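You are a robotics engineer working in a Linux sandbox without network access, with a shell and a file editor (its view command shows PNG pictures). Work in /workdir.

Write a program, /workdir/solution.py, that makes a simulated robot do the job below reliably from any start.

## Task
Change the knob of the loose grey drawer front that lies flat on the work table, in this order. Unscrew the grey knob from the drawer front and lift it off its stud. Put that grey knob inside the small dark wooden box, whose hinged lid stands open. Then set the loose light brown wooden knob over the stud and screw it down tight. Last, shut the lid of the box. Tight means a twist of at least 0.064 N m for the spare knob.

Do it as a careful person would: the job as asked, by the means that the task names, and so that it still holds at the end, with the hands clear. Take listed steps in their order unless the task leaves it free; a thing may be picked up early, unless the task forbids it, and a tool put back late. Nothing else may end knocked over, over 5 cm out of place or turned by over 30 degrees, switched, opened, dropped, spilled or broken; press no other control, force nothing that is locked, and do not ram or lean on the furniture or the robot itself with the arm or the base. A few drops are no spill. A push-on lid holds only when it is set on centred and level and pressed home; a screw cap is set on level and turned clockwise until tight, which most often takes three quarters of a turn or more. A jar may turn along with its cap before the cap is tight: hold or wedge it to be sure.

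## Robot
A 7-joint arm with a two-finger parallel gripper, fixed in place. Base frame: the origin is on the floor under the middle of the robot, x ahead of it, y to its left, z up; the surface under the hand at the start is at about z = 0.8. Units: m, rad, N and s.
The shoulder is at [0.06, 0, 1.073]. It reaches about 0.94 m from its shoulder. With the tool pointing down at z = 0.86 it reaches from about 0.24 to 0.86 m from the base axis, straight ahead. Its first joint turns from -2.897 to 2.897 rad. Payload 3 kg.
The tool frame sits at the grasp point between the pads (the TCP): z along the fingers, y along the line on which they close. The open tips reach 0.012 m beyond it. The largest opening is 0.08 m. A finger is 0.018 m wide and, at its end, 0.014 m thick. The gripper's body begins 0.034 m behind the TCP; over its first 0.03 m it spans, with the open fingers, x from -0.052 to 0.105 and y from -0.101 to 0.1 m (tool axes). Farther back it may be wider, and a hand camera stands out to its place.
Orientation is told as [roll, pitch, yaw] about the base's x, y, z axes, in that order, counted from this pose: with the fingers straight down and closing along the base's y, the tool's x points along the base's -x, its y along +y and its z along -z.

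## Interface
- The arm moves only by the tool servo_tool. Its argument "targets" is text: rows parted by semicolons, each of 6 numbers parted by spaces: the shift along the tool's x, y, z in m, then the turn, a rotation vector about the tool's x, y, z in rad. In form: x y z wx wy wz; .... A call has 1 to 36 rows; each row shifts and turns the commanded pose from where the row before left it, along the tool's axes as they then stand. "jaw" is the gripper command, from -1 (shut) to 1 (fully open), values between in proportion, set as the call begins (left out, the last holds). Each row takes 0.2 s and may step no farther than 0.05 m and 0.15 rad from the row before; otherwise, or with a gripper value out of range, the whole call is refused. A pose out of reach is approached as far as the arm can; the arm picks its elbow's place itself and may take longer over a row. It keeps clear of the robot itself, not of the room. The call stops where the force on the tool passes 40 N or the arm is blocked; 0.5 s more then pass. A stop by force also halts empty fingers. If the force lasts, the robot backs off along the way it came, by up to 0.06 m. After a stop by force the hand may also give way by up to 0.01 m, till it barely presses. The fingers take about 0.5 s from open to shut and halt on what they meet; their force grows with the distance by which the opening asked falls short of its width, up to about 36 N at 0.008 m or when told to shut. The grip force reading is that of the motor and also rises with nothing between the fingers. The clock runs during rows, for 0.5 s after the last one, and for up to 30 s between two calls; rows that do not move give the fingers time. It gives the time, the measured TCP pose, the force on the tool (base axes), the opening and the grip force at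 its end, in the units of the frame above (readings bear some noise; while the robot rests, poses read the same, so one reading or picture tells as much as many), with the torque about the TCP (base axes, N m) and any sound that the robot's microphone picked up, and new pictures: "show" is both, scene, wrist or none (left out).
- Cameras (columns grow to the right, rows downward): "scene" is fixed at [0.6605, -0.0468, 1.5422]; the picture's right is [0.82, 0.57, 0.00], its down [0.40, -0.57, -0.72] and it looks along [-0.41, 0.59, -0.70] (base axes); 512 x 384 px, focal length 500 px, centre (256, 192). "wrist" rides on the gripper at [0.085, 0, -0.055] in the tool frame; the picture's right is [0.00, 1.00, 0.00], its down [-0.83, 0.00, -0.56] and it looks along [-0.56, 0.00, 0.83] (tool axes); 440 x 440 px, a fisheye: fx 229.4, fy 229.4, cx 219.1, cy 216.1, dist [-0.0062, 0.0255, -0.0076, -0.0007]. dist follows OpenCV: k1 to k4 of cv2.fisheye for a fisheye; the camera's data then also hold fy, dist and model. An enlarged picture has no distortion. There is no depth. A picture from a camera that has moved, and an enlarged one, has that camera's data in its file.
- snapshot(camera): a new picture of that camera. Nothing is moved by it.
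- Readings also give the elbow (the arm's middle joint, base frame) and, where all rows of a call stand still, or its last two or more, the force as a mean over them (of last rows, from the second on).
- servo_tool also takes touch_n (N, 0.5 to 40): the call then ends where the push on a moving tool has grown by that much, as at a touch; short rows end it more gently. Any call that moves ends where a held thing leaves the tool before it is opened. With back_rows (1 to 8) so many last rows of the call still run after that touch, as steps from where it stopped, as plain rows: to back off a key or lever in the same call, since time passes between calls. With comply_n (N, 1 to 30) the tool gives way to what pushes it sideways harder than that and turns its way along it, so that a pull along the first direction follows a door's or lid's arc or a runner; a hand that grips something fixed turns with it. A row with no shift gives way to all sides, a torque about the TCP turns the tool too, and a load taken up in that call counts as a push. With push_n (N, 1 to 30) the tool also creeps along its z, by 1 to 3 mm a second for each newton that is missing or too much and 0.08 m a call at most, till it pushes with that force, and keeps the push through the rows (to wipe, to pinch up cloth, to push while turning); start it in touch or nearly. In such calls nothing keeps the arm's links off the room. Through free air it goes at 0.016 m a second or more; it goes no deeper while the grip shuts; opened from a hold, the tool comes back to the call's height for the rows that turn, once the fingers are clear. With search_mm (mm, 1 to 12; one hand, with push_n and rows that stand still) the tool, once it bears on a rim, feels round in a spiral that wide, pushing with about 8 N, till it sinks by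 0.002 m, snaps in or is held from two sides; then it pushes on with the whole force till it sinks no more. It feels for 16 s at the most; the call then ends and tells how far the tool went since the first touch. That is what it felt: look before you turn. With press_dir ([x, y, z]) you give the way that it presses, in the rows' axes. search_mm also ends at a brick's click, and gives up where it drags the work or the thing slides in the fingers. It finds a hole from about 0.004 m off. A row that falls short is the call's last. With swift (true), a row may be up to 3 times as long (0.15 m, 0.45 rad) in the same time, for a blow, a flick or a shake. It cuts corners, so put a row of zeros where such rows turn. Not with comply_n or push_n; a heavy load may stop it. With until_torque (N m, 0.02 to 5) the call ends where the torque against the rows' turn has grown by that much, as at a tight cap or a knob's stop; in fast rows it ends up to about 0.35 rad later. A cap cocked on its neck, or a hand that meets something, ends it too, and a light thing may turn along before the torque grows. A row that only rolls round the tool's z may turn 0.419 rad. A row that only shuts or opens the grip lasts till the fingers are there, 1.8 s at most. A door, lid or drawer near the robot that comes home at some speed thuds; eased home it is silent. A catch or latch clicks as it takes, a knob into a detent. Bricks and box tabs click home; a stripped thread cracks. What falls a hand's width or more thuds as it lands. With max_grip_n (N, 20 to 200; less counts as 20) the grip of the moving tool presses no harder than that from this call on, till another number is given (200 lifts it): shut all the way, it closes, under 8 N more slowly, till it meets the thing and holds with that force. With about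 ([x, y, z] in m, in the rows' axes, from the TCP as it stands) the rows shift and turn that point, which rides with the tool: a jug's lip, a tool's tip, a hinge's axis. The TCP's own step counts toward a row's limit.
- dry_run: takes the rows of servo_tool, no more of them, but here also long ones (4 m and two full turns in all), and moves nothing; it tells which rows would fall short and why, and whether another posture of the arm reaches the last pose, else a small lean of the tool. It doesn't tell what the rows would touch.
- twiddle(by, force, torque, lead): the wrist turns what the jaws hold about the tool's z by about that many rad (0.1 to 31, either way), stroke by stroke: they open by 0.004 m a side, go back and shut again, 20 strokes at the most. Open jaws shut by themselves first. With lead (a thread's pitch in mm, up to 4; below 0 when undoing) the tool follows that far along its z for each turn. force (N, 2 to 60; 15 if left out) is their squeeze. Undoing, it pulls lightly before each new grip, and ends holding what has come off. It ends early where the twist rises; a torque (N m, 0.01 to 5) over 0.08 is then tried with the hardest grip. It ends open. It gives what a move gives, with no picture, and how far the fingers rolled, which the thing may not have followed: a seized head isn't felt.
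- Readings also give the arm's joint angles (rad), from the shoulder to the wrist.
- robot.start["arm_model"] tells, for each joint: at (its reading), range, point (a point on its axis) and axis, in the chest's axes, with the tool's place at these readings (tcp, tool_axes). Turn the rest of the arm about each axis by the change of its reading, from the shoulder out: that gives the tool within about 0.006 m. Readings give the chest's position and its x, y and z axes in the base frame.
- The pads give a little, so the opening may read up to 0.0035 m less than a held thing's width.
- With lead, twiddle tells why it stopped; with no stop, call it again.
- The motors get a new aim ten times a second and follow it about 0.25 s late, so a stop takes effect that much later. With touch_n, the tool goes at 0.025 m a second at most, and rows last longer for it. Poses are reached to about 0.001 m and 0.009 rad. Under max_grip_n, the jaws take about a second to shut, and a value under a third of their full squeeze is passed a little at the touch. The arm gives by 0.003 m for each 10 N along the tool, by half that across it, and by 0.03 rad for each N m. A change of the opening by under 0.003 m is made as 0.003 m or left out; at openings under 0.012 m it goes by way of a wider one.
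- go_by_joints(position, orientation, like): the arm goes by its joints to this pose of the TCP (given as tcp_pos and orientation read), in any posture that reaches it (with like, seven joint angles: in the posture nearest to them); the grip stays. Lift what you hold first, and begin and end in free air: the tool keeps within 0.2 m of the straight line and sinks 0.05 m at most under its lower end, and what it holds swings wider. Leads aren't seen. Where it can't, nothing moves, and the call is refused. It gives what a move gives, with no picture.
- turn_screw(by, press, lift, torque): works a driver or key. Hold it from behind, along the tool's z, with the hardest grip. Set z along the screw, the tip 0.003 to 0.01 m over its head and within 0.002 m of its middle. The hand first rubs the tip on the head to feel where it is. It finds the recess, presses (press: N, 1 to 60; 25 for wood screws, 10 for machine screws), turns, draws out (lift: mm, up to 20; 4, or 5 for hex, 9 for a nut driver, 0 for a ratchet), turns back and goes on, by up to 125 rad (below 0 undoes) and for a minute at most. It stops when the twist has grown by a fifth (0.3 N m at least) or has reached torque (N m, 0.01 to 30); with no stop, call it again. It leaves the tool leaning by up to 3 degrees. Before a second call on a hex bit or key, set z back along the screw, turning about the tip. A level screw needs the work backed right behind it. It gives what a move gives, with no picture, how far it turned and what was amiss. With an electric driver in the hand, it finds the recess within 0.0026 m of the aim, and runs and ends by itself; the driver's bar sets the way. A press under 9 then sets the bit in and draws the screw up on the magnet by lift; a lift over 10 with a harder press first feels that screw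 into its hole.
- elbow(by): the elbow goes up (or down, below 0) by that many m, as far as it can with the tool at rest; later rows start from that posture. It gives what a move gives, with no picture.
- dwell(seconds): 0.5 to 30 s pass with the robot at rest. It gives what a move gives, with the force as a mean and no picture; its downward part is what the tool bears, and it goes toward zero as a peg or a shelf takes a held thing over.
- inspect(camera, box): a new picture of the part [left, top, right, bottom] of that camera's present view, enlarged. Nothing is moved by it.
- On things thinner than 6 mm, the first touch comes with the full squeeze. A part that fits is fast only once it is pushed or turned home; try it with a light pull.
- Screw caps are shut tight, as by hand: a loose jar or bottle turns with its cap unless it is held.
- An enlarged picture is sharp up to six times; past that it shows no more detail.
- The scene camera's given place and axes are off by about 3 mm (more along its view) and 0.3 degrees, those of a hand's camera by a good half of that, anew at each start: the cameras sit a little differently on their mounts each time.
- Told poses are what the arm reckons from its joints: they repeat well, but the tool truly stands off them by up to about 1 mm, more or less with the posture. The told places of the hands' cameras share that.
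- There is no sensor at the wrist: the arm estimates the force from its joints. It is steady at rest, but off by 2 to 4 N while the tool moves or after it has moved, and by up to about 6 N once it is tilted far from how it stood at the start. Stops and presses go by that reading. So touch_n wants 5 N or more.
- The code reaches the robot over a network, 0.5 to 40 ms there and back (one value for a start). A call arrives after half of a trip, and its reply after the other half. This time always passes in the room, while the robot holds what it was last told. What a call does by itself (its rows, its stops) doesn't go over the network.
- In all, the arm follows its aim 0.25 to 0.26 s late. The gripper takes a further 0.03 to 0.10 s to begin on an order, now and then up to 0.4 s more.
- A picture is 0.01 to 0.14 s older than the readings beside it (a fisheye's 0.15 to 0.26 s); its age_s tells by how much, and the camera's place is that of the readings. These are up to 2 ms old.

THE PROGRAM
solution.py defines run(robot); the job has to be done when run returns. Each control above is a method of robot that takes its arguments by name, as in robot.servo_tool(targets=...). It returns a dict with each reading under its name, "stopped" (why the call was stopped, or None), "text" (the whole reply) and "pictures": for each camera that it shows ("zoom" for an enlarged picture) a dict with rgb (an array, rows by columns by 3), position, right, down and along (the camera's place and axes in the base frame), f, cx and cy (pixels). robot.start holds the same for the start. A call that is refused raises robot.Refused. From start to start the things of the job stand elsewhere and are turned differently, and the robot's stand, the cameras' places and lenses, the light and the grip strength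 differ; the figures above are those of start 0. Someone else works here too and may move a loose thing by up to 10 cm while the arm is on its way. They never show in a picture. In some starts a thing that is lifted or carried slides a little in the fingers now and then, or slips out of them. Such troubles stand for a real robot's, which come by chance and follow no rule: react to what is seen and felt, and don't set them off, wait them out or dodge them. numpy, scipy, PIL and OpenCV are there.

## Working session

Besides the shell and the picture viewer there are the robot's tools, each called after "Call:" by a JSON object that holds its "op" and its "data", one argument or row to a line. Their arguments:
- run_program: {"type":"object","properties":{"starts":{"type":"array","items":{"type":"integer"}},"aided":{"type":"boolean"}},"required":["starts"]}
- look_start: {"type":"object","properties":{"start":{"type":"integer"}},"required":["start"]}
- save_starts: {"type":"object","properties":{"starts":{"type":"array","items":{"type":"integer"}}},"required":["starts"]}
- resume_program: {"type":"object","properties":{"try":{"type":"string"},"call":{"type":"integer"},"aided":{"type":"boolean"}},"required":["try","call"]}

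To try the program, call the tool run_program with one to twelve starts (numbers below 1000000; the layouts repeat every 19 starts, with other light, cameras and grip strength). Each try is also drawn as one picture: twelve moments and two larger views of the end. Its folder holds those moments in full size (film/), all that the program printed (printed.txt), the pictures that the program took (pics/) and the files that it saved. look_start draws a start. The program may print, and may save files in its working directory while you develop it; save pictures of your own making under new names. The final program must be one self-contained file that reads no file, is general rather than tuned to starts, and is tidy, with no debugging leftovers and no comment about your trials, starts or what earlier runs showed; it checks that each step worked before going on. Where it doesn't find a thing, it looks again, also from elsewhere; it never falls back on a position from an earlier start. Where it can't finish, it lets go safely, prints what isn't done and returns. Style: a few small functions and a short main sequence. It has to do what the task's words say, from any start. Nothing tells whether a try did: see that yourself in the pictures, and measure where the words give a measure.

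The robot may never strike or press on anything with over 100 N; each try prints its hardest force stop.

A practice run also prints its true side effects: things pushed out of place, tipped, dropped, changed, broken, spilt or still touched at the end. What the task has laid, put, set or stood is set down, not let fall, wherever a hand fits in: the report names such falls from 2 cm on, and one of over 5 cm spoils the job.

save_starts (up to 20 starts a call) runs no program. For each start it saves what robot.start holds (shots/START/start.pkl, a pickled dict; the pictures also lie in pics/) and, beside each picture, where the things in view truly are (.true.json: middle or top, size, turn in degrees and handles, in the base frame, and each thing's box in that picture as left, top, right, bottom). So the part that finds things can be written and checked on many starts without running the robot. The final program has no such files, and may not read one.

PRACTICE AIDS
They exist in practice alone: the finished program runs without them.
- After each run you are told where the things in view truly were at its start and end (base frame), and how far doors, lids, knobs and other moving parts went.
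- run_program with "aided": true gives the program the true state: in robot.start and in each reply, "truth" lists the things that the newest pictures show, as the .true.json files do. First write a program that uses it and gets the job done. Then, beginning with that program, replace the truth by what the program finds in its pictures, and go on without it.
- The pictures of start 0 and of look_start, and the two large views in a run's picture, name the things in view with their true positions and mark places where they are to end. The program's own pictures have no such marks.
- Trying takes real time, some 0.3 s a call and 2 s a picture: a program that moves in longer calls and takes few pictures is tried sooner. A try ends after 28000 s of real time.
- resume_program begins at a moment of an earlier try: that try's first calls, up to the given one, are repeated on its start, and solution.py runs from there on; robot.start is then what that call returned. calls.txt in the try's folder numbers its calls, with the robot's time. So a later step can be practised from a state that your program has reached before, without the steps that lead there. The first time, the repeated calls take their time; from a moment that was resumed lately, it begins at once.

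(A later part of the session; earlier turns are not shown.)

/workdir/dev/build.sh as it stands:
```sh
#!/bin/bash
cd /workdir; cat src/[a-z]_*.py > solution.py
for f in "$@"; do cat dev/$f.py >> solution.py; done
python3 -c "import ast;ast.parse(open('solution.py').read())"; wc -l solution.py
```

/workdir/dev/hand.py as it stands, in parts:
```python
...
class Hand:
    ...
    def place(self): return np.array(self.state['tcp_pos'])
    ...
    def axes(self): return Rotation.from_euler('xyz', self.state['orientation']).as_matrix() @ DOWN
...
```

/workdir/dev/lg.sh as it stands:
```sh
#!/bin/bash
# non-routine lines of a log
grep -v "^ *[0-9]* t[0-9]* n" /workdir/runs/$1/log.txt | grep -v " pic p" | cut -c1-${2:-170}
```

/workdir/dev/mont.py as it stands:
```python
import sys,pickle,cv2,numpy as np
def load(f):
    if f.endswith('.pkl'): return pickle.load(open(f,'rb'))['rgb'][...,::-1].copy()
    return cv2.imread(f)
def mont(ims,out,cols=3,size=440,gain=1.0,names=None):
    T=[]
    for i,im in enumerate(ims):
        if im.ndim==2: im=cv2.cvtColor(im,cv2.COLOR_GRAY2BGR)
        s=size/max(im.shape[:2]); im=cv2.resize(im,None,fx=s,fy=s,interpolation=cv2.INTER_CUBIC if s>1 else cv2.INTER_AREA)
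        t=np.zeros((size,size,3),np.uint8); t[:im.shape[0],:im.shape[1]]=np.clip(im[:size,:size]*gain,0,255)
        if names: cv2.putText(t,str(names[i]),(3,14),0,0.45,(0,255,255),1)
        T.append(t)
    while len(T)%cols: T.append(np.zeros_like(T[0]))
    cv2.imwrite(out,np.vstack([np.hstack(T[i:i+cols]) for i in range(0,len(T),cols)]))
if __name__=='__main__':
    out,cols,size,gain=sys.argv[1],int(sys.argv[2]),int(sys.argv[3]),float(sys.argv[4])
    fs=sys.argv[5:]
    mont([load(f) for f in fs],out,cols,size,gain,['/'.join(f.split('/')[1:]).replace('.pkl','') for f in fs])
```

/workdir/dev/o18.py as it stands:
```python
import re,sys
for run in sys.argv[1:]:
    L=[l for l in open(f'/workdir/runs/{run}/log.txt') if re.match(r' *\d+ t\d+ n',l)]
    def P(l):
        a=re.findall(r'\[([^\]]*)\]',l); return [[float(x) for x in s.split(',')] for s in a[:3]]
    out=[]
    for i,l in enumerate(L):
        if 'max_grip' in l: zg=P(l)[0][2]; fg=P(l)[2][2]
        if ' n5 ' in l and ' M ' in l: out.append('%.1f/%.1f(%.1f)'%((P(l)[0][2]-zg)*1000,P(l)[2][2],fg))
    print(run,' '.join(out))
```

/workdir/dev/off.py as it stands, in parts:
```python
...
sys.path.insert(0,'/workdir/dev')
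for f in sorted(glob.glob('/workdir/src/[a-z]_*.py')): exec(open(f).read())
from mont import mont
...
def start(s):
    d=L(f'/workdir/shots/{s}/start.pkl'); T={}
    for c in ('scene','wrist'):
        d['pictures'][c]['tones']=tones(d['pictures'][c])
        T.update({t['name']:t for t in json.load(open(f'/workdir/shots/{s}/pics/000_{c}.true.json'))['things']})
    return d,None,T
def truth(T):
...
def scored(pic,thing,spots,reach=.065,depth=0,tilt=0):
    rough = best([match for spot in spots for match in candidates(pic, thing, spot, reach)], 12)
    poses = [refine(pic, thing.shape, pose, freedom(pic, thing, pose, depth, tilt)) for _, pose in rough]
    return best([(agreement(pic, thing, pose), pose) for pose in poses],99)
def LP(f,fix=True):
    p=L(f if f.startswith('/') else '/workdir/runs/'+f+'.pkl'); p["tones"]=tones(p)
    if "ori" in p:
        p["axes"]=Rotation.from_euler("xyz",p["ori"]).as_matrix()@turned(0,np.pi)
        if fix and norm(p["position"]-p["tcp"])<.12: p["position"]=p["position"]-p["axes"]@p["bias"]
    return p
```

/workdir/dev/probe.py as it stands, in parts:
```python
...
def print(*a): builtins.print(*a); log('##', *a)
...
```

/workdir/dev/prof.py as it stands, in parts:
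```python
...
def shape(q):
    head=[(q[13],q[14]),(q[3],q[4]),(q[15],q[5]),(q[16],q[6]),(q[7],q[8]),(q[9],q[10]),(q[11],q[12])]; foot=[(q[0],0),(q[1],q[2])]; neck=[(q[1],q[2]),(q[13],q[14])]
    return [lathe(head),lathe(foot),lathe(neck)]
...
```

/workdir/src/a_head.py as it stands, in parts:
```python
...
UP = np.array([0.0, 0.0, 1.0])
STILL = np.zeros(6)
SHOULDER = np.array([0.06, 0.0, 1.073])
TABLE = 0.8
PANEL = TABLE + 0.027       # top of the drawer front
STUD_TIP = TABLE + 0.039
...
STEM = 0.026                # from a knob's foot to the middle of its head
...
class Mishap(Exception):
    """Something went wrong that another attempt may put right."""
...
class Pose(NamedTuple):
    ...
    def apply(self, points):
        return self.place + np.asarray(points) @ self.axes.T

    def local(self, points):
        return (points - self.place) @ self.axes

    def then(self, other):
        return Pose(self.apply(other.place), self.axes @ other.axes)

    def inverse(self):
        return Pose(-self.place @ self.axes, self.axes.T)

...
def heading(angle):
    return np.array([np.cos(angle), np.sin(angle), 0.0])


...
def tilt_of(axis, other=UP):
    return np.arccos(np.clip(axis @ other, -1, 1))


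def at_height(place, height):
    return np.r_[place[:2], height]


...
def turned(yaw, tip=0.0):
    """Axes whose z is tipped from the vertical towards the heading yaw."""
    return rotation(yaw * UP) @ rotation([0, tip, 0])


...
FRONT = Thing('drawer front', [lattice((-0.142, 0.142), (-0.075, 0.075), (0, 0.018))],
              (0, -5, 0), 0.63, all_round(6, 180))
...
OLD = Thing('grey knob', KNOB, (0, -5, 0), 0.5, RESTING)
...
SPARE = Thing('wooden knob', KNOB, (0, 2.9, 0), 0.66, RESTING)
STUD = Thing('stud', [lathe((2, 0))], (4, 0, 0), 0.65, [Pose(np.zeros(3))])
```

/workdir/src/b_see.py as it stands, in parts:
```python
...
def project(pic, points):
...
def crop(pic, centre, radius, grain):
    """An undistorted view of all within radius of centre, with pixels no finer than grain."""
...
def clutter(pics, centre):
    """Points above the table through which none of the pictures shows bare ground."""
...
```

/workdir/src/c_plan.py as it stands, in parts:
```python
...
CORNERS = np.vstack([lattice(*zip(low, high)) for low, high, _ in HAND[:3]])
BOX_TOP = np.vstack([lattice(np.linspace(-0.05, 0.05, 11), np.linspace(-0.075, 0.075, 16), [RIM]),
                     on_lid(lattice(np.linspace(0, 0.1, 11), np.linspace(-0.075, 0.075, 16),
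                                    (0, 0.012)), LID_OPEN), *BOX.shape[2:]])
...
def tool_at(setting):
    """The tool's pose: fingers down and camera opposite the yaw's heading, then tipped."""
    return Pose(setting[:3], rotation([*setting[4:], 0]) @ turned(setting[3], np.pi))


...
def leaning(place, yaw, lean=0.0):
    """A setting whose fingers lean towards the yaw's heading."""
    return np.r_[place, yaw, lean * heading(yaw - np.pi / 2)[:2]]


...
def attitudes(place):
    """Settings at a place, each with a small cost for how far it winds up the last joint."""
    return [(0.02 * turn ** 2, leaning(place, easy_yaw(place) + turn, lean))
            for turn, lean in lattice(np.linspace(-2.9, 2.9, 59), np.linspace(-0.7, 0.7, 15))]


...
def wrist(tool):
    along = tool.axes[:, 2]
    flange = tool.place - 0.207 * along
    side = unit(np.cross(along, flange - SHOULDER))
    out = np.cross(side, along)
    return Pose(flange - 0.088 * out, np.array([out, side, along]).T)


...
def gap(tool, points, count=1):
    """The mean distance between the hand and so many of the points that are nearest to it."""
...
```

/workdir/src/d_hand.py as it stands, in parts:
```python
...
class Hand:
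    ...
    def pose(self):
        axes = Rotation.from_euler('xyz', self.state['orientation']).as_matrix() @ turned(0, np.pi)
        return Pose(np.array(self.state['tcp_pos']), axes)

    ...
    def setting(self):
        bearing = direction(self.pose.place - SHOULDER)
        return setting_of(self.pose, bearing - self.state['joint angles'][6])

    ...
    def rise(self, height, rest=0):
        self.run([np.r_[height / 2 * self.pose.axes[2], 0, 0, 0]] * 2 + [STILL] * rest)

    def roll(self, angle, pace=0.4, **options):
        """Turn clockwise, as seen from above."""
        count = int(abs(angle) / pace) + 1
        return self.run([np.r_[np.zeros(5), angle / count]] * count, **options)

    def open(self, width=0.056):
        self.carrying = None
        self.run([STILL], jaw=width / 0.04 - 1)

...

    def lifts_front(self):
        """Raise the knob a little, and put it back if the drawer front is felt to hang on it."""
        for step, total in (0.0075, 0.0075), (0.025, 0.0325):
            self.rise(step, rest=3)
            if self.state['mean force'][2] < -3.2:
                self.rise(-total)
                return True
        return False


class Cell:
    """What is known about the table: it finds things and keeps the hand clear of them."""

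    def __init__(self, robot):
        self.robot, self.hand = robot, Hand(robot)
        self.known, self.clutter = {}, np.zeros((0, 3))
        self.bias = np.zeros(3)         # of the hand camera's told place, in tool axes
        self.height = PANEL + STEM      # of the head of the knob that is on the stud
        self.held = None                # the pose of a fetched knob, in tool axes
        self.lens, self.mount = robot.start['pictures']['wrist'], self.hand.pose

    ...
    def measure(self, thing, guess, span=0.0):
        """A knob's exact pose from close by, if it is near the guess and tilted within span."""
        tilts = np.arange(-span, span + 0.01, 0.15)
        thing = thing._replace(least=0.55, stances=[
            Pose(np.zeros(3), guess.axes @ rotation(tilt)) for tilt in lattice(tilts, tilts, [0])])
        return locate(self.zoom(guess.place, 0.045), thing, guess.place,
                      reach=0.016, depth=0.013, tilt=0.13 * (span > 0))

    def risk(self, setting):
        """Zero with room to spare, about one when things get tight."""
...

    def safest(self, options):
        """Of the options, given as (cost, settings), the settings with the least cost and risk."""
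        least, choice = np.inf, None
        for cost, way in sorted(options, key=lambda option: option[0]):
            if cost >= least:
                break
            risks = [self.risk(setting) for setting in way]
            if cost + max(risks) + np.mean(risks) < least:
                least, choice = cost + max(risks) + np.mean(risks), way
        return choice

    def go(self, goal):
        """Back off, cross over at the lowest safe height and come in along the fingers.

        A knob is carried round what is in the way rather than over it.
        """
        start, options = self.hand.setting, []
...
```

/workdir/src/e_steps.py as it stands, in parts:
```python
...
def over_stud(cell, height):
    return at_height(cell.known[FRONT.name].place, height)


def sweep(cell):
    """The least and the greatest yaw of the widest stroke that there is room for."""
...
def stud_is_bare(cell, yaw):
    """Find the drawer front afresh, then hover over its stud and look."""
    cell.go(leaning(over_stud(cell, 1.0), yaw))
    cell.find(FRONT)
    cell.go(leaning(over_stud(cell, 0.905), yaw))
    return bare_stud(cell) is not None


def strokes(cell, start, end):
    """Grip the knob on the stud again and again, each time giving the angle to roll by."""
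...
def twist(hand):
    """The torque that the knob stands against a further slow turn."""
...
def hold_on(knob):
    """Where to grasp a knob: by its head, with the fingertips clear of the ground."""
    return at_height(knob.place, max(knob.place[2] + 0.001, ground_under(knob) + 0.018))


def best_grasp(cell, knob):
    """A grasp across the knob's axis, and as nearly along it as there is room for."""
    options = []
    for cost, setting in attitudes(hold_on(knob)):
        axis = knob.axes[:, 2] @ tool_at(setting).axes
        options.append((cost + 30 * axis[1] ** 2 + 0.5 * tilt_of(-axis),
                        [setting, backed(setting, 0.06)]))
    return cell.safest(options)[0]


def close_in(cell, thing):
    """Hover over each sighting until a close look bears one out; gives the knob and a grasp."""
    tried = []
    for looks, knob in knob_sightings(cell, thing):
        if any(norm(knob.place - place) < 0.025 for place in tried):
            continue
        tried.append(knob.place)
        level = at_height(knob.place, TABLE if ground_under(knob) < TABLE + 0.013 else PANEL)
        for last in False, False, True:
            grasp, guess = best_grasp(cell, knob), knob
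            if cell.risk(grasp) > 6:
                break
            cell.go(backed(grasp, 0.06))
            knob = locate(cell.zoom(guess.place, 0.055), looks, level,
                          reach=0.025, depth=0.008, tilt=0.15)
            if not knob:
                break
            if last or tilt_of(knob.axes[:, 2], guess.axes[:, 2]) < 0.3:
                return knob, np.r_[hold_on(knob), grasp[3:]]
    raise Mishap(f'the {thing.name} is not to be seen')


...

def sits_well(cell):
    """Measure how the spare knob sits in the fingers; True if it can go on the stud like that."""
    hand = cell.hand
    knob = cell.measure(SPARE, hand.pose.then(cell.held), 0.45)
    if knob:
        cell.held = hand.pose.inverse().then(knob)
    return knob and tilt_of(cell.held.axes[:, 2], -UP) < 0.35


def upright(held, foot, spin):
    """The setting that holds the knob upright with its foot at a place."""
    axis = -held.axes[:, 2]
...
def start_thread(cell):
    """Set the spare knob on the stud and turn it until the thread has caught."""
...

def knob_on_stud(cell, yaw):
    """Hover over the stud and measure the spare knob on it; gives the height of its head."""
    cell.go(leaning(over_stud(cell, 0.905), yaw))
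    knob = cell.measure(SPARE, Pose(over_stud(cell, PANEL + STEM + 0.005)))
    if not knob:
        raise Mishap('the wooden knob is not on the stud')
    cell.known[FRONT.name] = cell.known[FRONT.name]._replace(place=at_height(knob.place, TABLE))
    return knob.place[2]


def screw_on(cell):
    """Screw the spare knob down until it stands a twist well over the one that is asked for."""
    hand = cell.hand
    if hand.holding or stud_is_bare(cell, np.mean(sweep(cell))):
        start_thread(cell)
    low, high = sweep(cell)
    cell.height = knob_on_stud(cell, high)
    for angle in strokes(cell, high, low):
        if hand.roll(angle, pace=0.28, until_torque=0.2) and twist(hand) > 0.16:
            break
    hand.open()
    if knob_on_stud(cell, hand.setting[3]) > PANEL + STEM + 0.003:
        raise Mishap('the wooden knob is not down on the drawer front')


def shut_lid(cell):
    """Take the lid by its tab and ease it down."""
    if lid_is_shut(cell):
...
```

```bash
cd /workdir; dev/lg.sh 016_start4 150 | grep -v "plan.*risk 0.00" | cut -c1-150; echo; sed -n '/===== screw_on/,$p' runs/016_start6/log.txt | grep -v "plan.*risk 0.00" | head -48 | cut -c1-165; python3 dev/o18.py 016_start4
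```

```text
===== survey bias [0. 0. 0.]
   locate drawer front  OK 0.80/0.50 at [325.76 645.74 800.  ] yaw 134.9 tilt 0.0 err [ 3.76 -8.26  0.  ] true yaw 135.0 tilt 0 9.4s
   locate box  OK 0.76/0.54 at [450.98 404.91 800.  ] yaw 159.0 tilt 0.0 err [ 7.98 -4.09  0.  ] true yaw -111.0 tilt 0 10.5s
   locate drawer front  OK 0.82/0.00 at [320.07 656.01 800.  ] yaw 135.4 tilt 0.0 err [-1.93  2.01  0.  ] true yaw 135.0 tilt 0 1.7s
   locate box  OK 0.79/0.50 at [441.07 410.38 800.  ] yaw 160.0 tilt 0.0 err [-1.93  1.38  0.  ] true yaw -111.0 tilt 0 2.3s
   locate wooden knob  OK 0.81/0.42 at [510.25 696.16 826.  ] yaw -3.0 tilt 0.0 err [1.25 3.16 0.5 ] true yaw 45.0 tilt 0 6.6s
===== unscrew bias [0. 0. 0.]
   locate drawer front  OK 0.86/0.50 at [320.75 655.18 800.  ] yaw 135.4 tilt 0.0 err [-1.25  1.18  0.  ] true yaw 135.0 tilt 0 1.3s
   locate stud  NONE 0.16/0.00 at [316.01 651.55 839.  ] yaw 0.0 tilt 0.0 err [-5.99 -2.45  0.  ] true yaw 135.0 tilt 0 0.1s
===== stow bias [0. 0. 0.]
   MOVED wooden knob [0.322, 0.654, 0.845] 135.0 -> [0.32, 0.656, 0.887] -89.0 0 None
   locate box  OK 0.73/0.00 at [450.06 404.43 800.  ] yaw 160.0 tilt 0.0 err [ 7.06 -4.57  0.  ] true yaw -111.0 tilt 0 0.0s
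   MOVED wooden knob [0.32, 0.656, 0.887] -89.0 -> [0.413, 0.421, 0.928] 14.0 0 None
   locate box  OK 0.62/0.00 at [442.42 409.73 800.  ] yaw 160.0 tilt 0.0 err [-0.58  0.73  0.  ] true yaw -111.0 tilt 0 0.0s
   MOVED wooden knob [0.413, 0.421, 0.928] 14.0 -> [0.43, 0.413, 0.825] 14.0 0 None
   locate box  OK 0.87/0.47 at [442.25 408.48 800.  ] yaw 160.1 tilt 0.0 err [-0.75 -0.52  0.  ] true yaw -111.0 tilt 0 1.7s
   locate grey knob (2, 0, 0) OK 0.92/0.00 at [430.1  413.85 834.  ] yaw -0.0 tilt 0.0 err [0.1  0.85 0.5 ] true yaw 14.0 tilt 0 0.3s
===== calibrate bias [0. 0. 0.]
   locate drawer front  OK 0.83/0.42 at [319.28 658.5  800.  ] yaw 134.5 tilt 0.0 err [-1.72  2.5   0.  ] true yaw 135.0 tilt 0 1.7s
   locate stud  OK 0.98/0.00 at [319.36 656.52 839.  ] yaw 0.0 tilt 0.0 err [-1.64  0.52  0.  ] true yaw 135.0 tilt 0 0.1s
   locate stud  OK 0.97/0.00 at [318.69 657.71 839.  ] yaw 0.0 tilt 0.0 err [-2.31  1.71  0.  ] true yaw 135.0 tilt 0 0.1s
   locate stud  OK 1.01/0.00 at [319.77 657.44 839.  ] yaw 0.0 tilt 0.0 err [-1.23  1.44  0.  ] true yaw 135.0 tilt 0 0.1s
   locate stud  OK 0.96/0.00 at [320.81 658.46 839.  ] yaw 0.0 tilt 0.0 err [-0.19  2.46  0.  ] true yaw 135.0 tilt 0 0.1s
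   locate stud  OK 0.86/0.00 at [320.1  657.55 839.  ] yaw 0.0 tilt 0.0 err [-0.9   1.55  0.  ] true yaw 135.0 tilt 0 0.1s
===== screw_on bias [ 0.32 -0.07 -1.86]
   locate drawer front  OK 0.70/0.52 at [321.41 658.78 800.  ] yaw 134.5 tilt 0.0 err [0.41 2.78 0.  ] true yaw 135.0 tilt 0 1.7s
   locate stud  OK 0.98/0.00 at [319.99 657.6  839.  ] yaw 0.0 tilt 0.0 err [-1.01  1.6   0.  ] true yaw 135.0 tilt 0 0.1s
   locate wooden knob  OK 0.85/0.25 at [510.12 693.48 826.  ] yaw -10.0 tilt 0.0 err [1.12 0.48 0.5 ] true yaw 45.0 tilt 0 2.3s
   locate wooden knob  OK 0.88/0.00 at [508.73 695.57 824.5 ] yaw 2.1 tilt 0.3 err [-0.26  2.52 -1.  ] true yaw 45.0 tilt 0 0.2s
   MOVED spare knob [0.509, 0.693, 0.817] 45.0 -> [0.507, 0.683, 0.867] 46.0 0 None
   locate wooden knob  OK 0.89/0.00 at [505.96 685.31 873.97] yaw 1.2 tilt 0.7 err [-0.93  2.29 -1.53] true yaw 46.0 tilt 0 0.2s
   MOVED spare knob [0.507, 0.683, 0.867] 46.0 -> [0.323, 0.66, 0.883] 137.0 0 None
   locate stud  OK 0.97/0.00 at [319.68 657.53 839.  ] yaw 0.0 tilt 0.0 err [-1.32  1.53  0.  ] true yaw 135.0 tilt 0 0.1s
   locate wooden knob  OK 0.91/0.00 at [322.13 661.12 891.  ] yaw 86.4 tilt 0.2 err [-0.84  1.11 -0.5 ] true yaw 137.0 tilt 0 0.2s
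   MOVED spare knob [0.323, 0.66, 0.883] 137.0 -> [0.318, 0.657, 0.857] 23.0 0 None
   locate wooden knob  OK 1.03/0.00 at [316.66 658.1  863.83] yaw 0.0 tilt 0.0 err [-1.34  1.1  -1.67] true yaw 23.0 tilt 0 0.0s
   locate wooden knob  OK 0.98/0.00 at [316.65 660.11 852.22] yaw 0.0 tilt 0.0 err [-1.35  1.11 -1.28] true yaw 133.0 tilt 0 0.0s
===== shut_lid bias [ 0.32 -0.07 -1.86]
   locate box  OK 0.86/0.47 at [442.18 408.74 800.  ] yaw 160.1 tilt 0.0 err [-0.82 -0.26  0.  ] true yaw -111.0 tilt 0 1.4s
   locate grey knob (2, 0, 0) OK 0.90/0.00 at [430.55 413.58 834.  ] yaw 0.3 tilt 0.0 err [0.55 0.58 0.5 ] true yaw 14.0 tilt 0 0.3s
   plan 12 risk 3.50 top 1.050 [ 0.39  0.43  0.89 -0.35 -0.   -0.  ] [ 0.51  0.38  1.05 -0.35  0.    0.  ] 0.3s
   MOVED keepsake box lid [0.505, 0.386, 0.925] None -> [0.442, 0.409, 0.882] None None -0.0

===== screw_on bias [ 0.15 -1.12 -3.43]
249 t400 n14  [0.2494, 0.6525, 1.0001] [-0.007, 0.002, 2.143] F [1.2, 2.0, 0.5]  T -0.11 w 0.0506 q7 -0.843  
250 t401 n3  [0.2497, 0.6523, 0.9999] [0.002, 0.0, 2.137] F [2.0, 2.6, 0.0]  T -0.08 w 0.0506 q7 -0.841  
251 pic p22 wrist
   locate drawer front  OK 0.65/0.37 at [252.14 651.29 800.  ] yaw 134.9 tilt 0.0 err [ 0.14 -0.71  0.  ] true yaw 135.0 tilt 0 1.6s
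252 t404 n5  [0.252, 0.651, 0.905] [0.002, 0.0, 2.137] F [-0.3, 2.8, 0.3]  T -0.11 w 0.0506 q7 -0.85  
253 t406 n3  [0.2523, 0.6523, 0.905] [0.002, 0.0, 2.137] F [-0.5, 2.6, 0.4]  T -0.01 w 0.0506 q7 -0.85  
254 pic p23 zoom
   locate stud  OK 0.71/0.00 at [251.57 650.46 839.  ] yaw 0.0 tilt 0.0 err [-0.43 -1.54  0.  ] true yaw 135.0 tilt 0 0.1s
255 t408 n9  [0.4477, 0.6693, 1.0495] [-0.003, -0.103, 1.922] F [1.4, 1.2, -1.6]  T 0.13 w 0.0506 q7 -0.915  
256 t409 n3  [0.4485, 0.6713, 1.0489] [0.0, -0.096, 1.922] F [0.8, 0.9, -1.1]  T 0.02 w 0.0506 q7 -0.913  
257 pic p24 zoom
   locate wooden knob  OK 0.86/0.46 at [439.62 692.75 826.  ] yaw -5.9 tilt 0.0 err [ 0.62 -0.25  0.5 ] true yaw 45.0 tilt 0 2.8s
   plan 2 risk 0.34 top 0.873 [ 0.44  0.69  0.83  2.92 -0.15 -0.68] [ 0.4   0.7   0.87  2.92 -0.15 -0.68] 2.8s
258 t420 n22  [0.4024, 0.7012, 0.8728] [-0.001, 0.698, 2.917] F [-0.5, 3.0, -1.6]  T -0.3 w 0.0506 q7 -1.311  
259 t421 n3  [0.4023, 0.7012, 0.873] [-0.001, 0.698, 2.917] F [-0.6, 2.9, -1.6]  T -0.3 w 0.0506 q7 -1.311  
260 pic p25 zoom
   locate wooden knob  OK 0.87/0.00 at [439.13 691.69 828.88] yaw -0.2 tilt 7.3 err [ 0.79 -2.16  3.44] true yaw 45.0 tilt 0 0.2s
261 t423 n3  [0.4137, 0.6974, 0.8604] [0.0, 0.707, 2.918] F [0.7, 2.4, -1.4]  T -0.27 w 0.0506 q7 -1.307  
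262 t426 n13 {'touch_n': 7} [0.4383, 0.6918, 0.8302] [-0.002, 0.698, 2.916] F [1.0, 3.4, 0.5]  T -0.29 w 0.0506 q7 -1.318  
263 t427 n1 {'jaw': -1, 'max_grip_n': 30} [0.4383, 0.692, 0.8302] [-0.002, 0.698, 2.918] F [1.28, 3.47, 0.53] M T -0.47 w 0.0347 q7 -1.318  
264 t429 n7  [0.4078, 0.6987, 0.8674] [-0.002, 0.698, 2.92] F [0.4, 2.7, -0.7]  T -0.37 w 0.0347 q7 -1.307  
   MOVED spare knob [0.439, 0.693, 0.817] 45.0 -> [0.408, 0.698, 0.856] 44.0 0 None
265 pic p26 zoom
   locate wooden knob  OK 0.93/0.00 at [408.66 698.42 862.03] yaw 0.0 tilt 16.4 err [ 1.04 -1.96 -2.13] true yaw 44.0 tilt 0 0.2s
266 t431 n19  [0.3046, 0.6055, 0.9015] [-0.007, 0.702, 2.923] F [2.0, 2.9, -1.2]  T -0.34 w 0.0 q7 -1.07  stopped in row 8: the held thing left the tool; the command
## screw_on: stopped in row 8: the held thing left the tool; the commanded pose is now the measured one
267 t432 n1 {'jaw': 0.3999999999999999} [0.3045, 0.6058, 0.9016] [-0.003, 0.702, 2.926] F [1.22, 3.15, -0.88] M T -0.36 w 0.0557 q7 -1.073  
268 t435 n10  [0.2061, 0.6264, 1.0199] [-0.003, 0.702, 2.926] F [1.1, 2.7, 0.3]  T -0.31 w 0.0557 q7 -1.114  
269 t438 n11  [0.2526, 0.6508, 1.0003] [0.002, -0.004, 2.134] F [1.1, 2.4, 1.3]  T 0.0 w 0.0557 q7 -0.883  
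270 t439 n3  [0.2519, 0.652, 0.9991] [-0.003, 0.003, 2.134] F [1.6, 1.1, 1.7]  T -0.05 w 0.0557 q7 -0.874  
   MOVED spare knob [0.408, 0.698, 0.856] 44.0 -> [0.461, 0.658, 0.815] 104.0 68 None
271 pic p27 wrist
   locate drawer front  OK 0.64/0.43 at [251.89 650.99 800.  ] yaw 135.0 tilt 0.0 err [-0.11 -1.01  0.  ] true yaw 135.0 tilt 0 1.5s
272 t442 n5  [0.2522, 0.6501, 0.9055] [0.002, -0.002, 2.134] F [1.4, 2.5, -0.4]  T -0.05 w 0.0557 q7 -0.883  
273 t443 n3  [0.2517, 0.652, 0.9047] [0.002, -0.002, 2.134] F [1.8, 1.8, -0.5]  T 0.15 w 0.0557 q7 -0.881  
274 pic p28 zoom
   locate stud  OK 0.71/0.00 at [251.32 650.45 839.  ] yaw 0.0 tilt 0.0 err [-0.68 -1.55  0.  ] true yaw 135.0 tilt 0 0.1s
275 t445 n7  [0.3039, 0.6053, 1.0512] [-0.006, 0.0, 2.042] F [1.3, 2.0, -0.1]  T -0.02 w 0.0557 q7 -0.883  
276 t446 n3  [0.3041, 0.6053, 1.0492] [0.002, 0.005, 2.033] F [1.6, 2.2, 0.5]  T -0.09 w 0.0557 q7 -0.874  
277 pic p29 zoom
   locate wooden knob  OK 0.85/0.17 at [465.56 663.01 818.  ] yaw 40.3 tilt 68.8 err [-1.48 -0.11 -0.08] true yaw 104.0 tilt 68 2.5s
   plan 2 risk 7.57 top 0.865 [ 0.47  0.66  0.82  3.27  0.09 -0.69] [ 0.43  0.66  0.86  3.27  0.09 -0.69] 1.8s
   locate wooden knob  NONE 0.17/0.17 at [130.02 703.57 845.  ] yaw -120.5 tilt 88.8 err [-326.67   52.89   29.82] true yaw 104.0 tilt 68 0.9s
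278 t453 n7  [0.455, 0.6049, 1.0503] [-0.004, -0.002, 1.843] F [0.3, 2.3, -0.2]  T -0.02 w 0.0557 q7 -0.902  
279 t454 n3  [0.4543, 0.606, 1.0494] [0.005, -0.002, 1.845] F [1.3, 2.5, -0.3]  T 0.01 w 0.0557 q7 -0.902  
280 pic p30 zoom
   locate wooden knob  NONE 0.42/0.36 at [467.99 665.14 818.  ] yaw 52.4 tilt 68.8 err [ 2.16  0.87 -0.08] true yaw 104.0 tilt 68 2.8s
016_start4 3.6/-2.4(2.6) 30.1/-4.1(2.6) 3.7/-4.4(-0.2) 3.3/-5.1(-0.9) 4.0/-5.5(-0.3) 3.5/-4.5(-0.2) 3.6/-5.4(1.6) 3.7/-6.0(-0.7) 3.5/-7.1(-0.4) 3.6/-4.4(-0.6) 3.5/-6.3(-0.4) 3.3/-4.7(1.7) 3.3/-4.2(-0.2) 3.5/-5.7(0.8) 3.4/-5.5(0.1) 4.1/-5.4(1.0) 3.5/-5.7(2.1) 3.1/-5.4(0.1) 3.6/-4.1(0.8) 3.4/-4.5(0.1) 4.2/-5.5(0.8) 3.6/-4.6(2.7) 4.4/-5.2(0.7) 4.9/-0.1(-0.2) 30.1/-0.5(-0.2) 43.2/-5.6(-1.6) 43.4/-3.4(-1.6)
```

View /workdir/runs/016_start6/film.png

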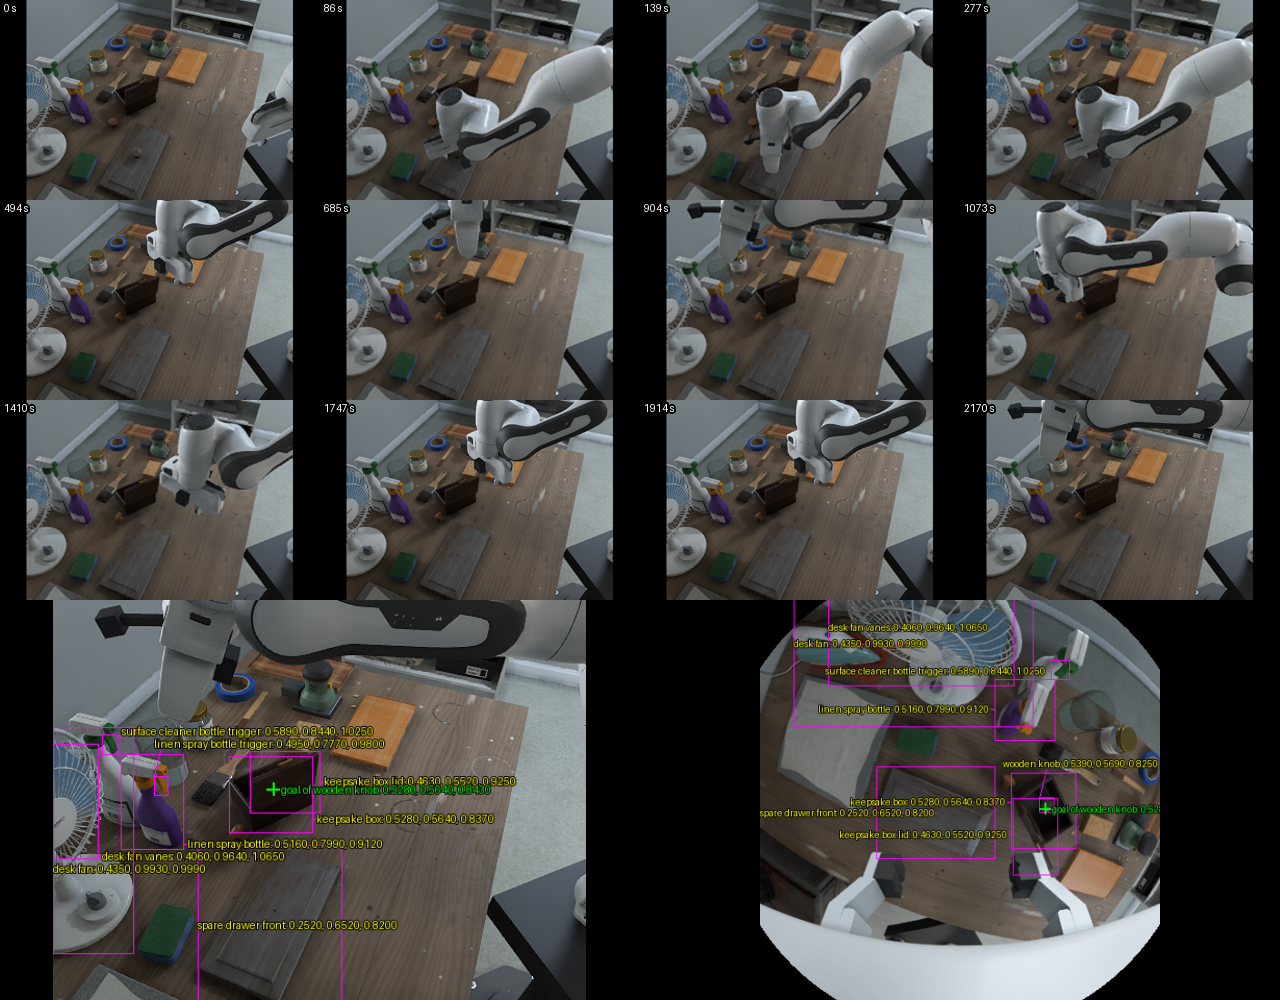

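```bash
cd /workdir; cat > dev/o21.py <<'E'
exec(open('/workdir/dev/off.py').read())
ims=[]
for r,ks in (('016_start6',(18,19,20,21,23)),('016_start4',(18,19,20,21,23))):
  for k in ks:
    p=LP(f'{r}/p{k}'); o=truth(p['truth']); tip=at_height(o['front'].place,STUD_TIP)
    sc,q=scored(p,STUD,[tip],.014)[0]
    v=crop(dict(p,tones=p['rgb'].astype(np.float32)),q.place,.012,.0001)
    im=np.clip(np.nan_to_num(v['tones'])[...,::-1]*1.2,0,255).astype(np.uint8).copy()
    for u,w in project(v,q.apply(STUD.shape[0][::3])): cv2.circle(im,(int(u+.5),int(w+.5)),0,(0,0,255),-1)
    ims.append(cv2.resize(im,(180,180)))
cv2.imwrite('/tmp/a.png',np.vstack([np.hstack(ims[:5]),np.hstack(ims[5:])]))
# tight spot
pics=[LP(f'016_start6/p{k:02d}') for k in range(1,10)]
p=LP('016_start6/p29'); K={k:Pose(*v) for k,v in p['known'].items()}
class C(Cell):
    def __init__(s): s.known=K; s.clutter=clutter(pics,(K['box'].place+K['drawer front'].place)/2)
c=C(); knob=Pose(np.array([.4656,.663,.818]),turned(np.radians(40.3),1.2)); print('knob in box',K['box'].local(knob.place))
def parts(s):
    t=tool_at(s); return np.array([gap(t,c.clutter,4),t.apply(CORNERS)[:,2].min()-TABLE,norm(wrist(t).place-SHOULDER),gap(t,K['box'].apply(BOX_TOP))])*1000
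for side in (0,.25,-.25,.5,-.5):
  res=[]
  for cost,s in attitudes(hold_on(knob)):
    s=s.copy(); s[4:]+=side*heading(s[3])[:2]; res.append((c.risk(s),s))
  res.sort(key=lambda x:x[0]); r,s=res[0]; print(side,round(r,2),s,parts(s),knob.axes[:,2]@tool_at(s).axes)
E
python3 dev/o21.py
```

```text
knob in box [-0.04  0.11  0.02]
0 4.12 [ 0.47  0.66  0.82  2.67 -0.27 -0.53] [ 11.53  19.35 693.32   1.78] [ 0.5  -0.86 -0.1 ]
0.25 7.17 [ 0.47  0.66  0.82  4.47 -0.16 -0.22] [  6.29  23.62 697.05  -8.38] [ 0.72  0.63 -0.29]
-0.25 7.07 [ 0.47  0.66  0.82  1.17 -0.19 -0.19] [ 41.98  23.62 705.5   -9.88] [-0.8  -0.51 -0.33]
0.5 8.83 [ 0.47  0.66  0.82  4.37 -0.17 -0.47] [ 11.84  -0.06 679.05  -3.28] [ 0.81  0.58 -0.09]
-0.5 8.59 [ 0.47  0.66  0.82  1.17 -0.19 -0.46] [ 63.48  -0.06 684.51  -3.68] [-0.83 -0.54 -0.12]
```

View /tmp/a.png

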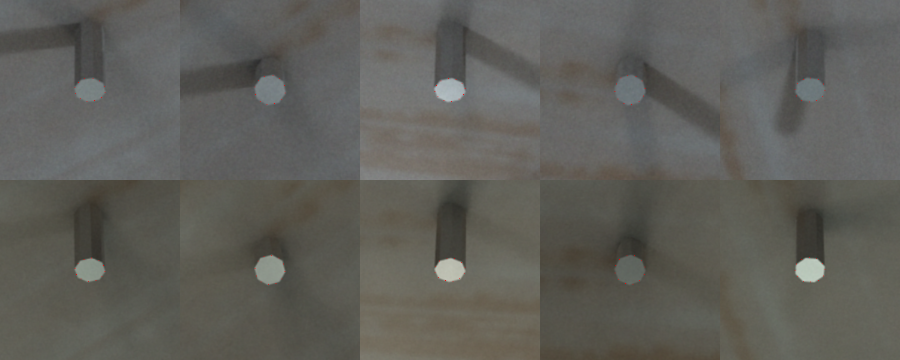

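```bash
cd /workdir; cat > dev/sub.py <<'E'
import glob
def sub(a,b):
    fs=[f for f in glob.glob('/workdir/src/[a-z]_*.py') if a in open(f).read()]
    assert len(fs)==1 and open(fs[0]).read().count(a)==1,(a,fs)
    s=open(fs[0]).read(); open(fs[0],'w').write(s.replace(a,b))
def redef(name,text):
    """replace a def (top level or method) by text"""
    import re
    hits=[(f,m) for f in glob.glob('/workdir/src/[a-z]_*.py') for m in re.finditer(r'^( *)def '+name+r'\(.*?\n(?=\n+\1?[^ \n]|\n*\Z)',open(f).read(),re.S|re.M)]
    assert len(hits)==1,(name,len(hits)); f,m=hits[0]; s=open(f).read()
    open(f,'w').write(s[:m.start()]+text.lstrip('\n')+s[m.end():])
E
python3 - <<'E'
import sys; sys.path.insert(0,'/workdir/dev')
from sub import *
sub("(4, 0, 0), 0.65, ","(4, 0, 0), 0.55, ")
redef('lifts_front','''
    def lifts_front(self):
        """Raise the knob bit by bit, and put it back once the drawer front is felt to hang on it."""
        weights = []
        for count in range(1, 5):
            self.rise(0.0075, rest=3)
            weights.append(-self.state['mean force'][2])
            if np.mean(weights) > 2.4 + 1.2 / count:
                self.rise(-0.0075 * count)
                return True
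        return False
''')
redef('safest','''
    def safest(self, options):
        """Of the options, given as (cost, settings), the settings with the least cost and risk.

        Near ties are drawn by lot, so that a second attempt sees things from another side.
        """
        least, choice = np.inf, None
        options = [(cost + self.lots.uniform(0, 0.025), way) for cost, way in options]
        for cost, way in sorted(options, key=lambda option: option[0]):
            if cost >= least:
                break
            risks = [self.risk(setting) for setting in way]
            if cost + max(risks) + np.mean(risks) < least:
                least, choice = cost + max(risks) + np.mean(risks), way
        return choice
''')
sub("        self.held = None  ","        self.lots = np.random.default_rng(0)\n        self.held = None  ")
sub("cell.go(leaning(over_stud(cell, 1.0), yaw))","cell.go(leaning(over_stud(cell, 1.04), yaw))")
sub("options.append((cost + 30 * axis[1] ** 2 + 0.5 * tilt_of(-axis),","options.append((cost + min(30 * axis[1] ** 2, 1.5) + 0.5 * tilt_of(-axis),")
sub("cell.risk(grasp) > 6","cell.risk(grasp) > 9")
redef('sits_well','''
def sits_well(cell):
    """Measure how the spare knob sits in the fingers; True if it can go on the stud like that."""
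    hand = cell.hand
    if tilt_of(cell.held.axes[:, 2], -UP) > 0.35:
        return False
    knob = cell.measure(SPARE, hand.pose.then(cell.held), 0.45)
    if knob:
        cell.held = hand.pose.inverse().then(knob)
    return knob and tilt_of(cell.held.axes[:, 2], -UP) < 0.35
''')
redef('knob_on_stud','''
def knob_on_stud(cell, yaw):
    """Hover over the stud and measure the spare knob on it; False if it is not there."""
    cell.go(leaning(over_stud(cell, 0.905), yaw))
    knob = cell.measure(SPARE, Pose(over_stud(cell, PANEL + STEM + 0.005)))
    if knob:
        cell.known[FRONT.name] = cell.known[FRONT.name]._replace(place=at_height(knob.place, TABLE))
        cell.height = knob.place[2]
    return knob is not None
''')
redef('screw_on','''
def screw_on(cell):
    """Screw the spare knob down until it stands a twist well over the one that is asked for."""
    hand = cell.hand
    low, high = sweep(cell)
    if hand.holding or stud_is_bare(cell, high) or not knob_on_stud(cell, high):
        start_thread(cell)
        low, high = sweep(cell)
        if not knob_on_stud(cell, high):
            raise Mishap('the wooden knob is not on the stud')
    for angle in strokes(cell, high, low):
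        if hand.roll(angle, pace=0.28, until_torque=0.2) and twist(hand) > 0.16:
            break
    hand.open()
    if not knob_on_stud(cell, hand.setting[3]) or cell.height > PANEL + STEM + 0.003:
        raise Mishap('the wooden knob is not down on the drawer front')
''')
sub("thing._replace(least=0.55, stances","thing._replace(stances")
E
cat > dev/torture.py <<'E'
# ---- forced drops, practice only
DROPS = {'grey knob': 4, 'wooden knob': 3}
def follow(s, way, _f=Hand.follow, **options):
    rng = np.random.default_rng(int(s.state['t'] * 100))
    if s.holding and not options and norm((way[-1] - way[0])[:2]) > .12 and DROPS[s.carrying.name] and (s.carrying is OLD or tilt_of(CELL.held.axes[:, 2], -UP) < .35):
        DROPS[s.carrying.name] -= 1
        run = np.r_[0, norm(np.diff(np.array(way)[:, :2], axis=0), axis=1).cumsum()]
        k = max(1, int(np.searchsorted(run, run[-1] * rng.uniform(.1, .85))))
        _f(s, way[:k])
        s.run([np.r_[0, 0, 0, rng.uniform(-.06, .06, 2), 0]] * 3)
        s.run([np.r_[(way[k] - way[k - 1])[:3] @ s.pose.axes * .8, 0, 0, 0]], jaw=.3)
        s.run([STILL], jaw=-1)
        raise Mishap(f'forced slip at {s.pose.place * 1000}')
    return _f(s, way, **options)
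Hand.follow = follow
def attempt(cell, step, _f=attempt): return _f(cell, step)
E
dev/build.sh probe torture
```

```text
1076 solution.py
```

Call:
{"op": "run_program", "data": {
  "starts": [20,22],
  "aided": true
}}

```text
start 20: the program ran to its end; ended at 1301 s after 554 calls; force stops 1, the hardest at 42 N; side effects: keepsake box tipped; keepsake box was pushed out of place; picture: runs/017_start20/film.png
truly, at the start (base frame, m): spare drawer front middle [0.251, 0.654, 0.82], turned 135.0 degrees; wooden knob middle [0.251, 0.654, 0.845], turned 135.0 degrees; keepsake box middle [0.539, 0.495, 0.837], turned 125.0 degrees; keepsake box lid middle [0.485, 0.457, 0.925], turned to 100.0 degrees (shut 0.0, open 100.0)
truly, at the end (base frame, m): spare drawer front middle [0.252, 0.654, 0.82], turned 135.0 degrees; wooden knob middle [0.45, 0.687, 0.815], turned 52.0 degrees; keepsake box middle [0.49, 0.658, 0.862], turned 66.0 degrees; keepsake box lid middle [0.39, 0.703, 0.859], turned to 100.0 degrees (shut 0.0, open 100.0); linen spray bottle trigger middle [0.494, 0.777, 0.98], turned to -0.0 degrees (shut 0.0, open 20.0); surface cleaner bottle trigger middle [0.589, 0.844, 1.025], turned to -0.0 degrees (shut 0.0, open 20.0); lid middle [0.806, 0.665, 0.899], turned -45.0 degrees
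truly, parts that move: keepsake box lid turns from 0 (shut) to 100 (open) degrees: 100 at the start, 100 to 100 on the way, 100 at the end; linen spray bottle trigger turns from 0 (shut) to 20 (open) degrees: -0 at the start, -0 to -0 on the way, -0 at the end; sander switch slides from 0 (shut) to 14 (open) mm: 0 at the start, 0 to 0 on the way, 0 at the end; surface cleaner bottle trigger turns from 0 (shut) to 20 (open) degrees: -0 at the start, -0 to -0 on the way, -0 at the end; desk fan vanes turns from 0 (shut) to 180 (open) degrees: 0 at the start, 0 to 0 on the way, 0 at the end; desk fan speed dial turns from 0 (shut) to 120 (open) degrees: 0 at the start, 0 to 0 on the way, 0 at the end
stow: forced slip at [465.4 556.9 984.5]
stow: forced slip at [454.7 615.1 901.2]
stow: forced slip at [484.5 574.7 985.1]
stow: the grey knob is not to be seen
stow: stopped in row 25: the force on the tool passed its limit at 42 N (the readings are from after the stop); the commanded pose is now the measured one
stow: the box is not to be seen
stow: the box is not to be seen
stow: the box is not to be seen
stow: the box is not to be seen
stow: the box is not to be seen
stow: the box is not to be seen
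stow: the box is not to be seen
Not done: stow, calibrate, screw_on, shut_lid

start 22: the program ran to its end; ended at 1754 s after 868 calls; force stops 0; side effects: none; picture: runs/017_start22/film.png
truly, at the start (base frame, m): spare drawer front middle [0.251, 0.654, 0.82], turned 135.0 degrees; wooden knob middle [0.251, 0.654, 0.845], turned 135.0 degrees; keepsake box middle [0.437, 0.417, 0.837], turned -41.0 degrees; keepsake box lid middle [0.48, 0.467, 0.925], turned to 100.0 degrees (shut 0.0, open 100.0)
truly, at the end (base frame, m): spare drawer front middle [0.249, 0.648, 0.82], turned 134.0 degrees; wooden knob middle [0.433, 0.422, 0.825], turned 120.0 degrees; keepsake box middle [0.435, 0.419, 0.837], turned -46.0 degrees; keepsake box lid middle [0.435, 0.419, 0.882], turned to -0.0 degrees (shut 0.0, open 100.0); wood chip middle [0.611, 0.435, 0.802], turned 150.0 degrees; wood chip middle [0.518, 0.303, 0.802], turned 62.0 degrees; sanding block middle [0.693, 0.424, 0.815], turned 140.0 degrees; linen spray bottle trigger middle [0.494, 0.777, 0.98], turned to -0.0 degrees (shut 0.0, open 20.0); paint brush middle [0.661, 0.633, 0.808], turned 133.0 degrees; spare knob middle [0.249, 0.648, 0.845], turned 15.0 degrees; linen spray bottle middle [0.516, 0.799, 0.912], turned 45.0 degrees; pine offcut middle [0.661, 0.237, 0.809], turned 135.0 degrees; sander switch middle [0.8, 0.308, 0.879], slid to 0.0 (shut 0.0, open 0.014); lid middle [0.806, 0.665, 0.899], turned -45.0 degrees; rinsing jar middle [0.711, 0.76, 0.867], turned 45.0 degrees; palm sander middle [0.847, 0.345, 0.865], turned -45.0 degrees
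truly, parts that move: keepsake box lid turns from 0 (shut) to 100 (open) degrees: 100 at the start, -0 to 100 on the way, -0 at the end; linen spray bottle trigger turns from 0 (shut) to 20 (open) degrees: -0 at the start, -0 to -0 on the way, -0 at the end; desk fan vanes turns from 0 (shut) to 180 (open) degrees: 0 at the start, 0 to 0 on the way, 0 at the end; sander switch slides from 0 (shut) to 14 (open) mm: 0 at the start, 0 to 0 on the way, 0 at the end; surface cleaner bottle trigger turns from 0 (shut) to 20 (open) degrees: -0 at the start, -0 to -0 on the way, -0 at the end; desk fan speed dial turns from 0 (shut) to 120 (open) degrees: 0 at the start, 0 to 0 on the way, 0 at the end
stow: forced slip at [252.2 502.9 912.1]
stow: forced slip at [346.7 413.7 922.5]
stow: forced slip at [251.4 417.9 908.9]
stow: stopped in row 28: the arm was blocked; the commanded pose is now the measured one
stow: stopped in row 28: the arm was blocked; the commanded pose is now the measured one
stow: stopped in row 28: the arm was blocked; the commanded pose is now the measured one
stow: stopped in row 28: the arm was blocked (hand on something outside); the commanded pose is now the measured one
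stow: forced slip at [279.7 408.1 899.6]
screw_on: stopped in row 7: the held thing left the tool; the commanded pose is now the measured one
screw_on: stopped in row 7: the held thing left the tool; the commanded pose is now the measured one
screw_on: the wooden knob has to be taken anew
screw_on: the thread did not catch
screw_on: the wooden knob missed the stud
```

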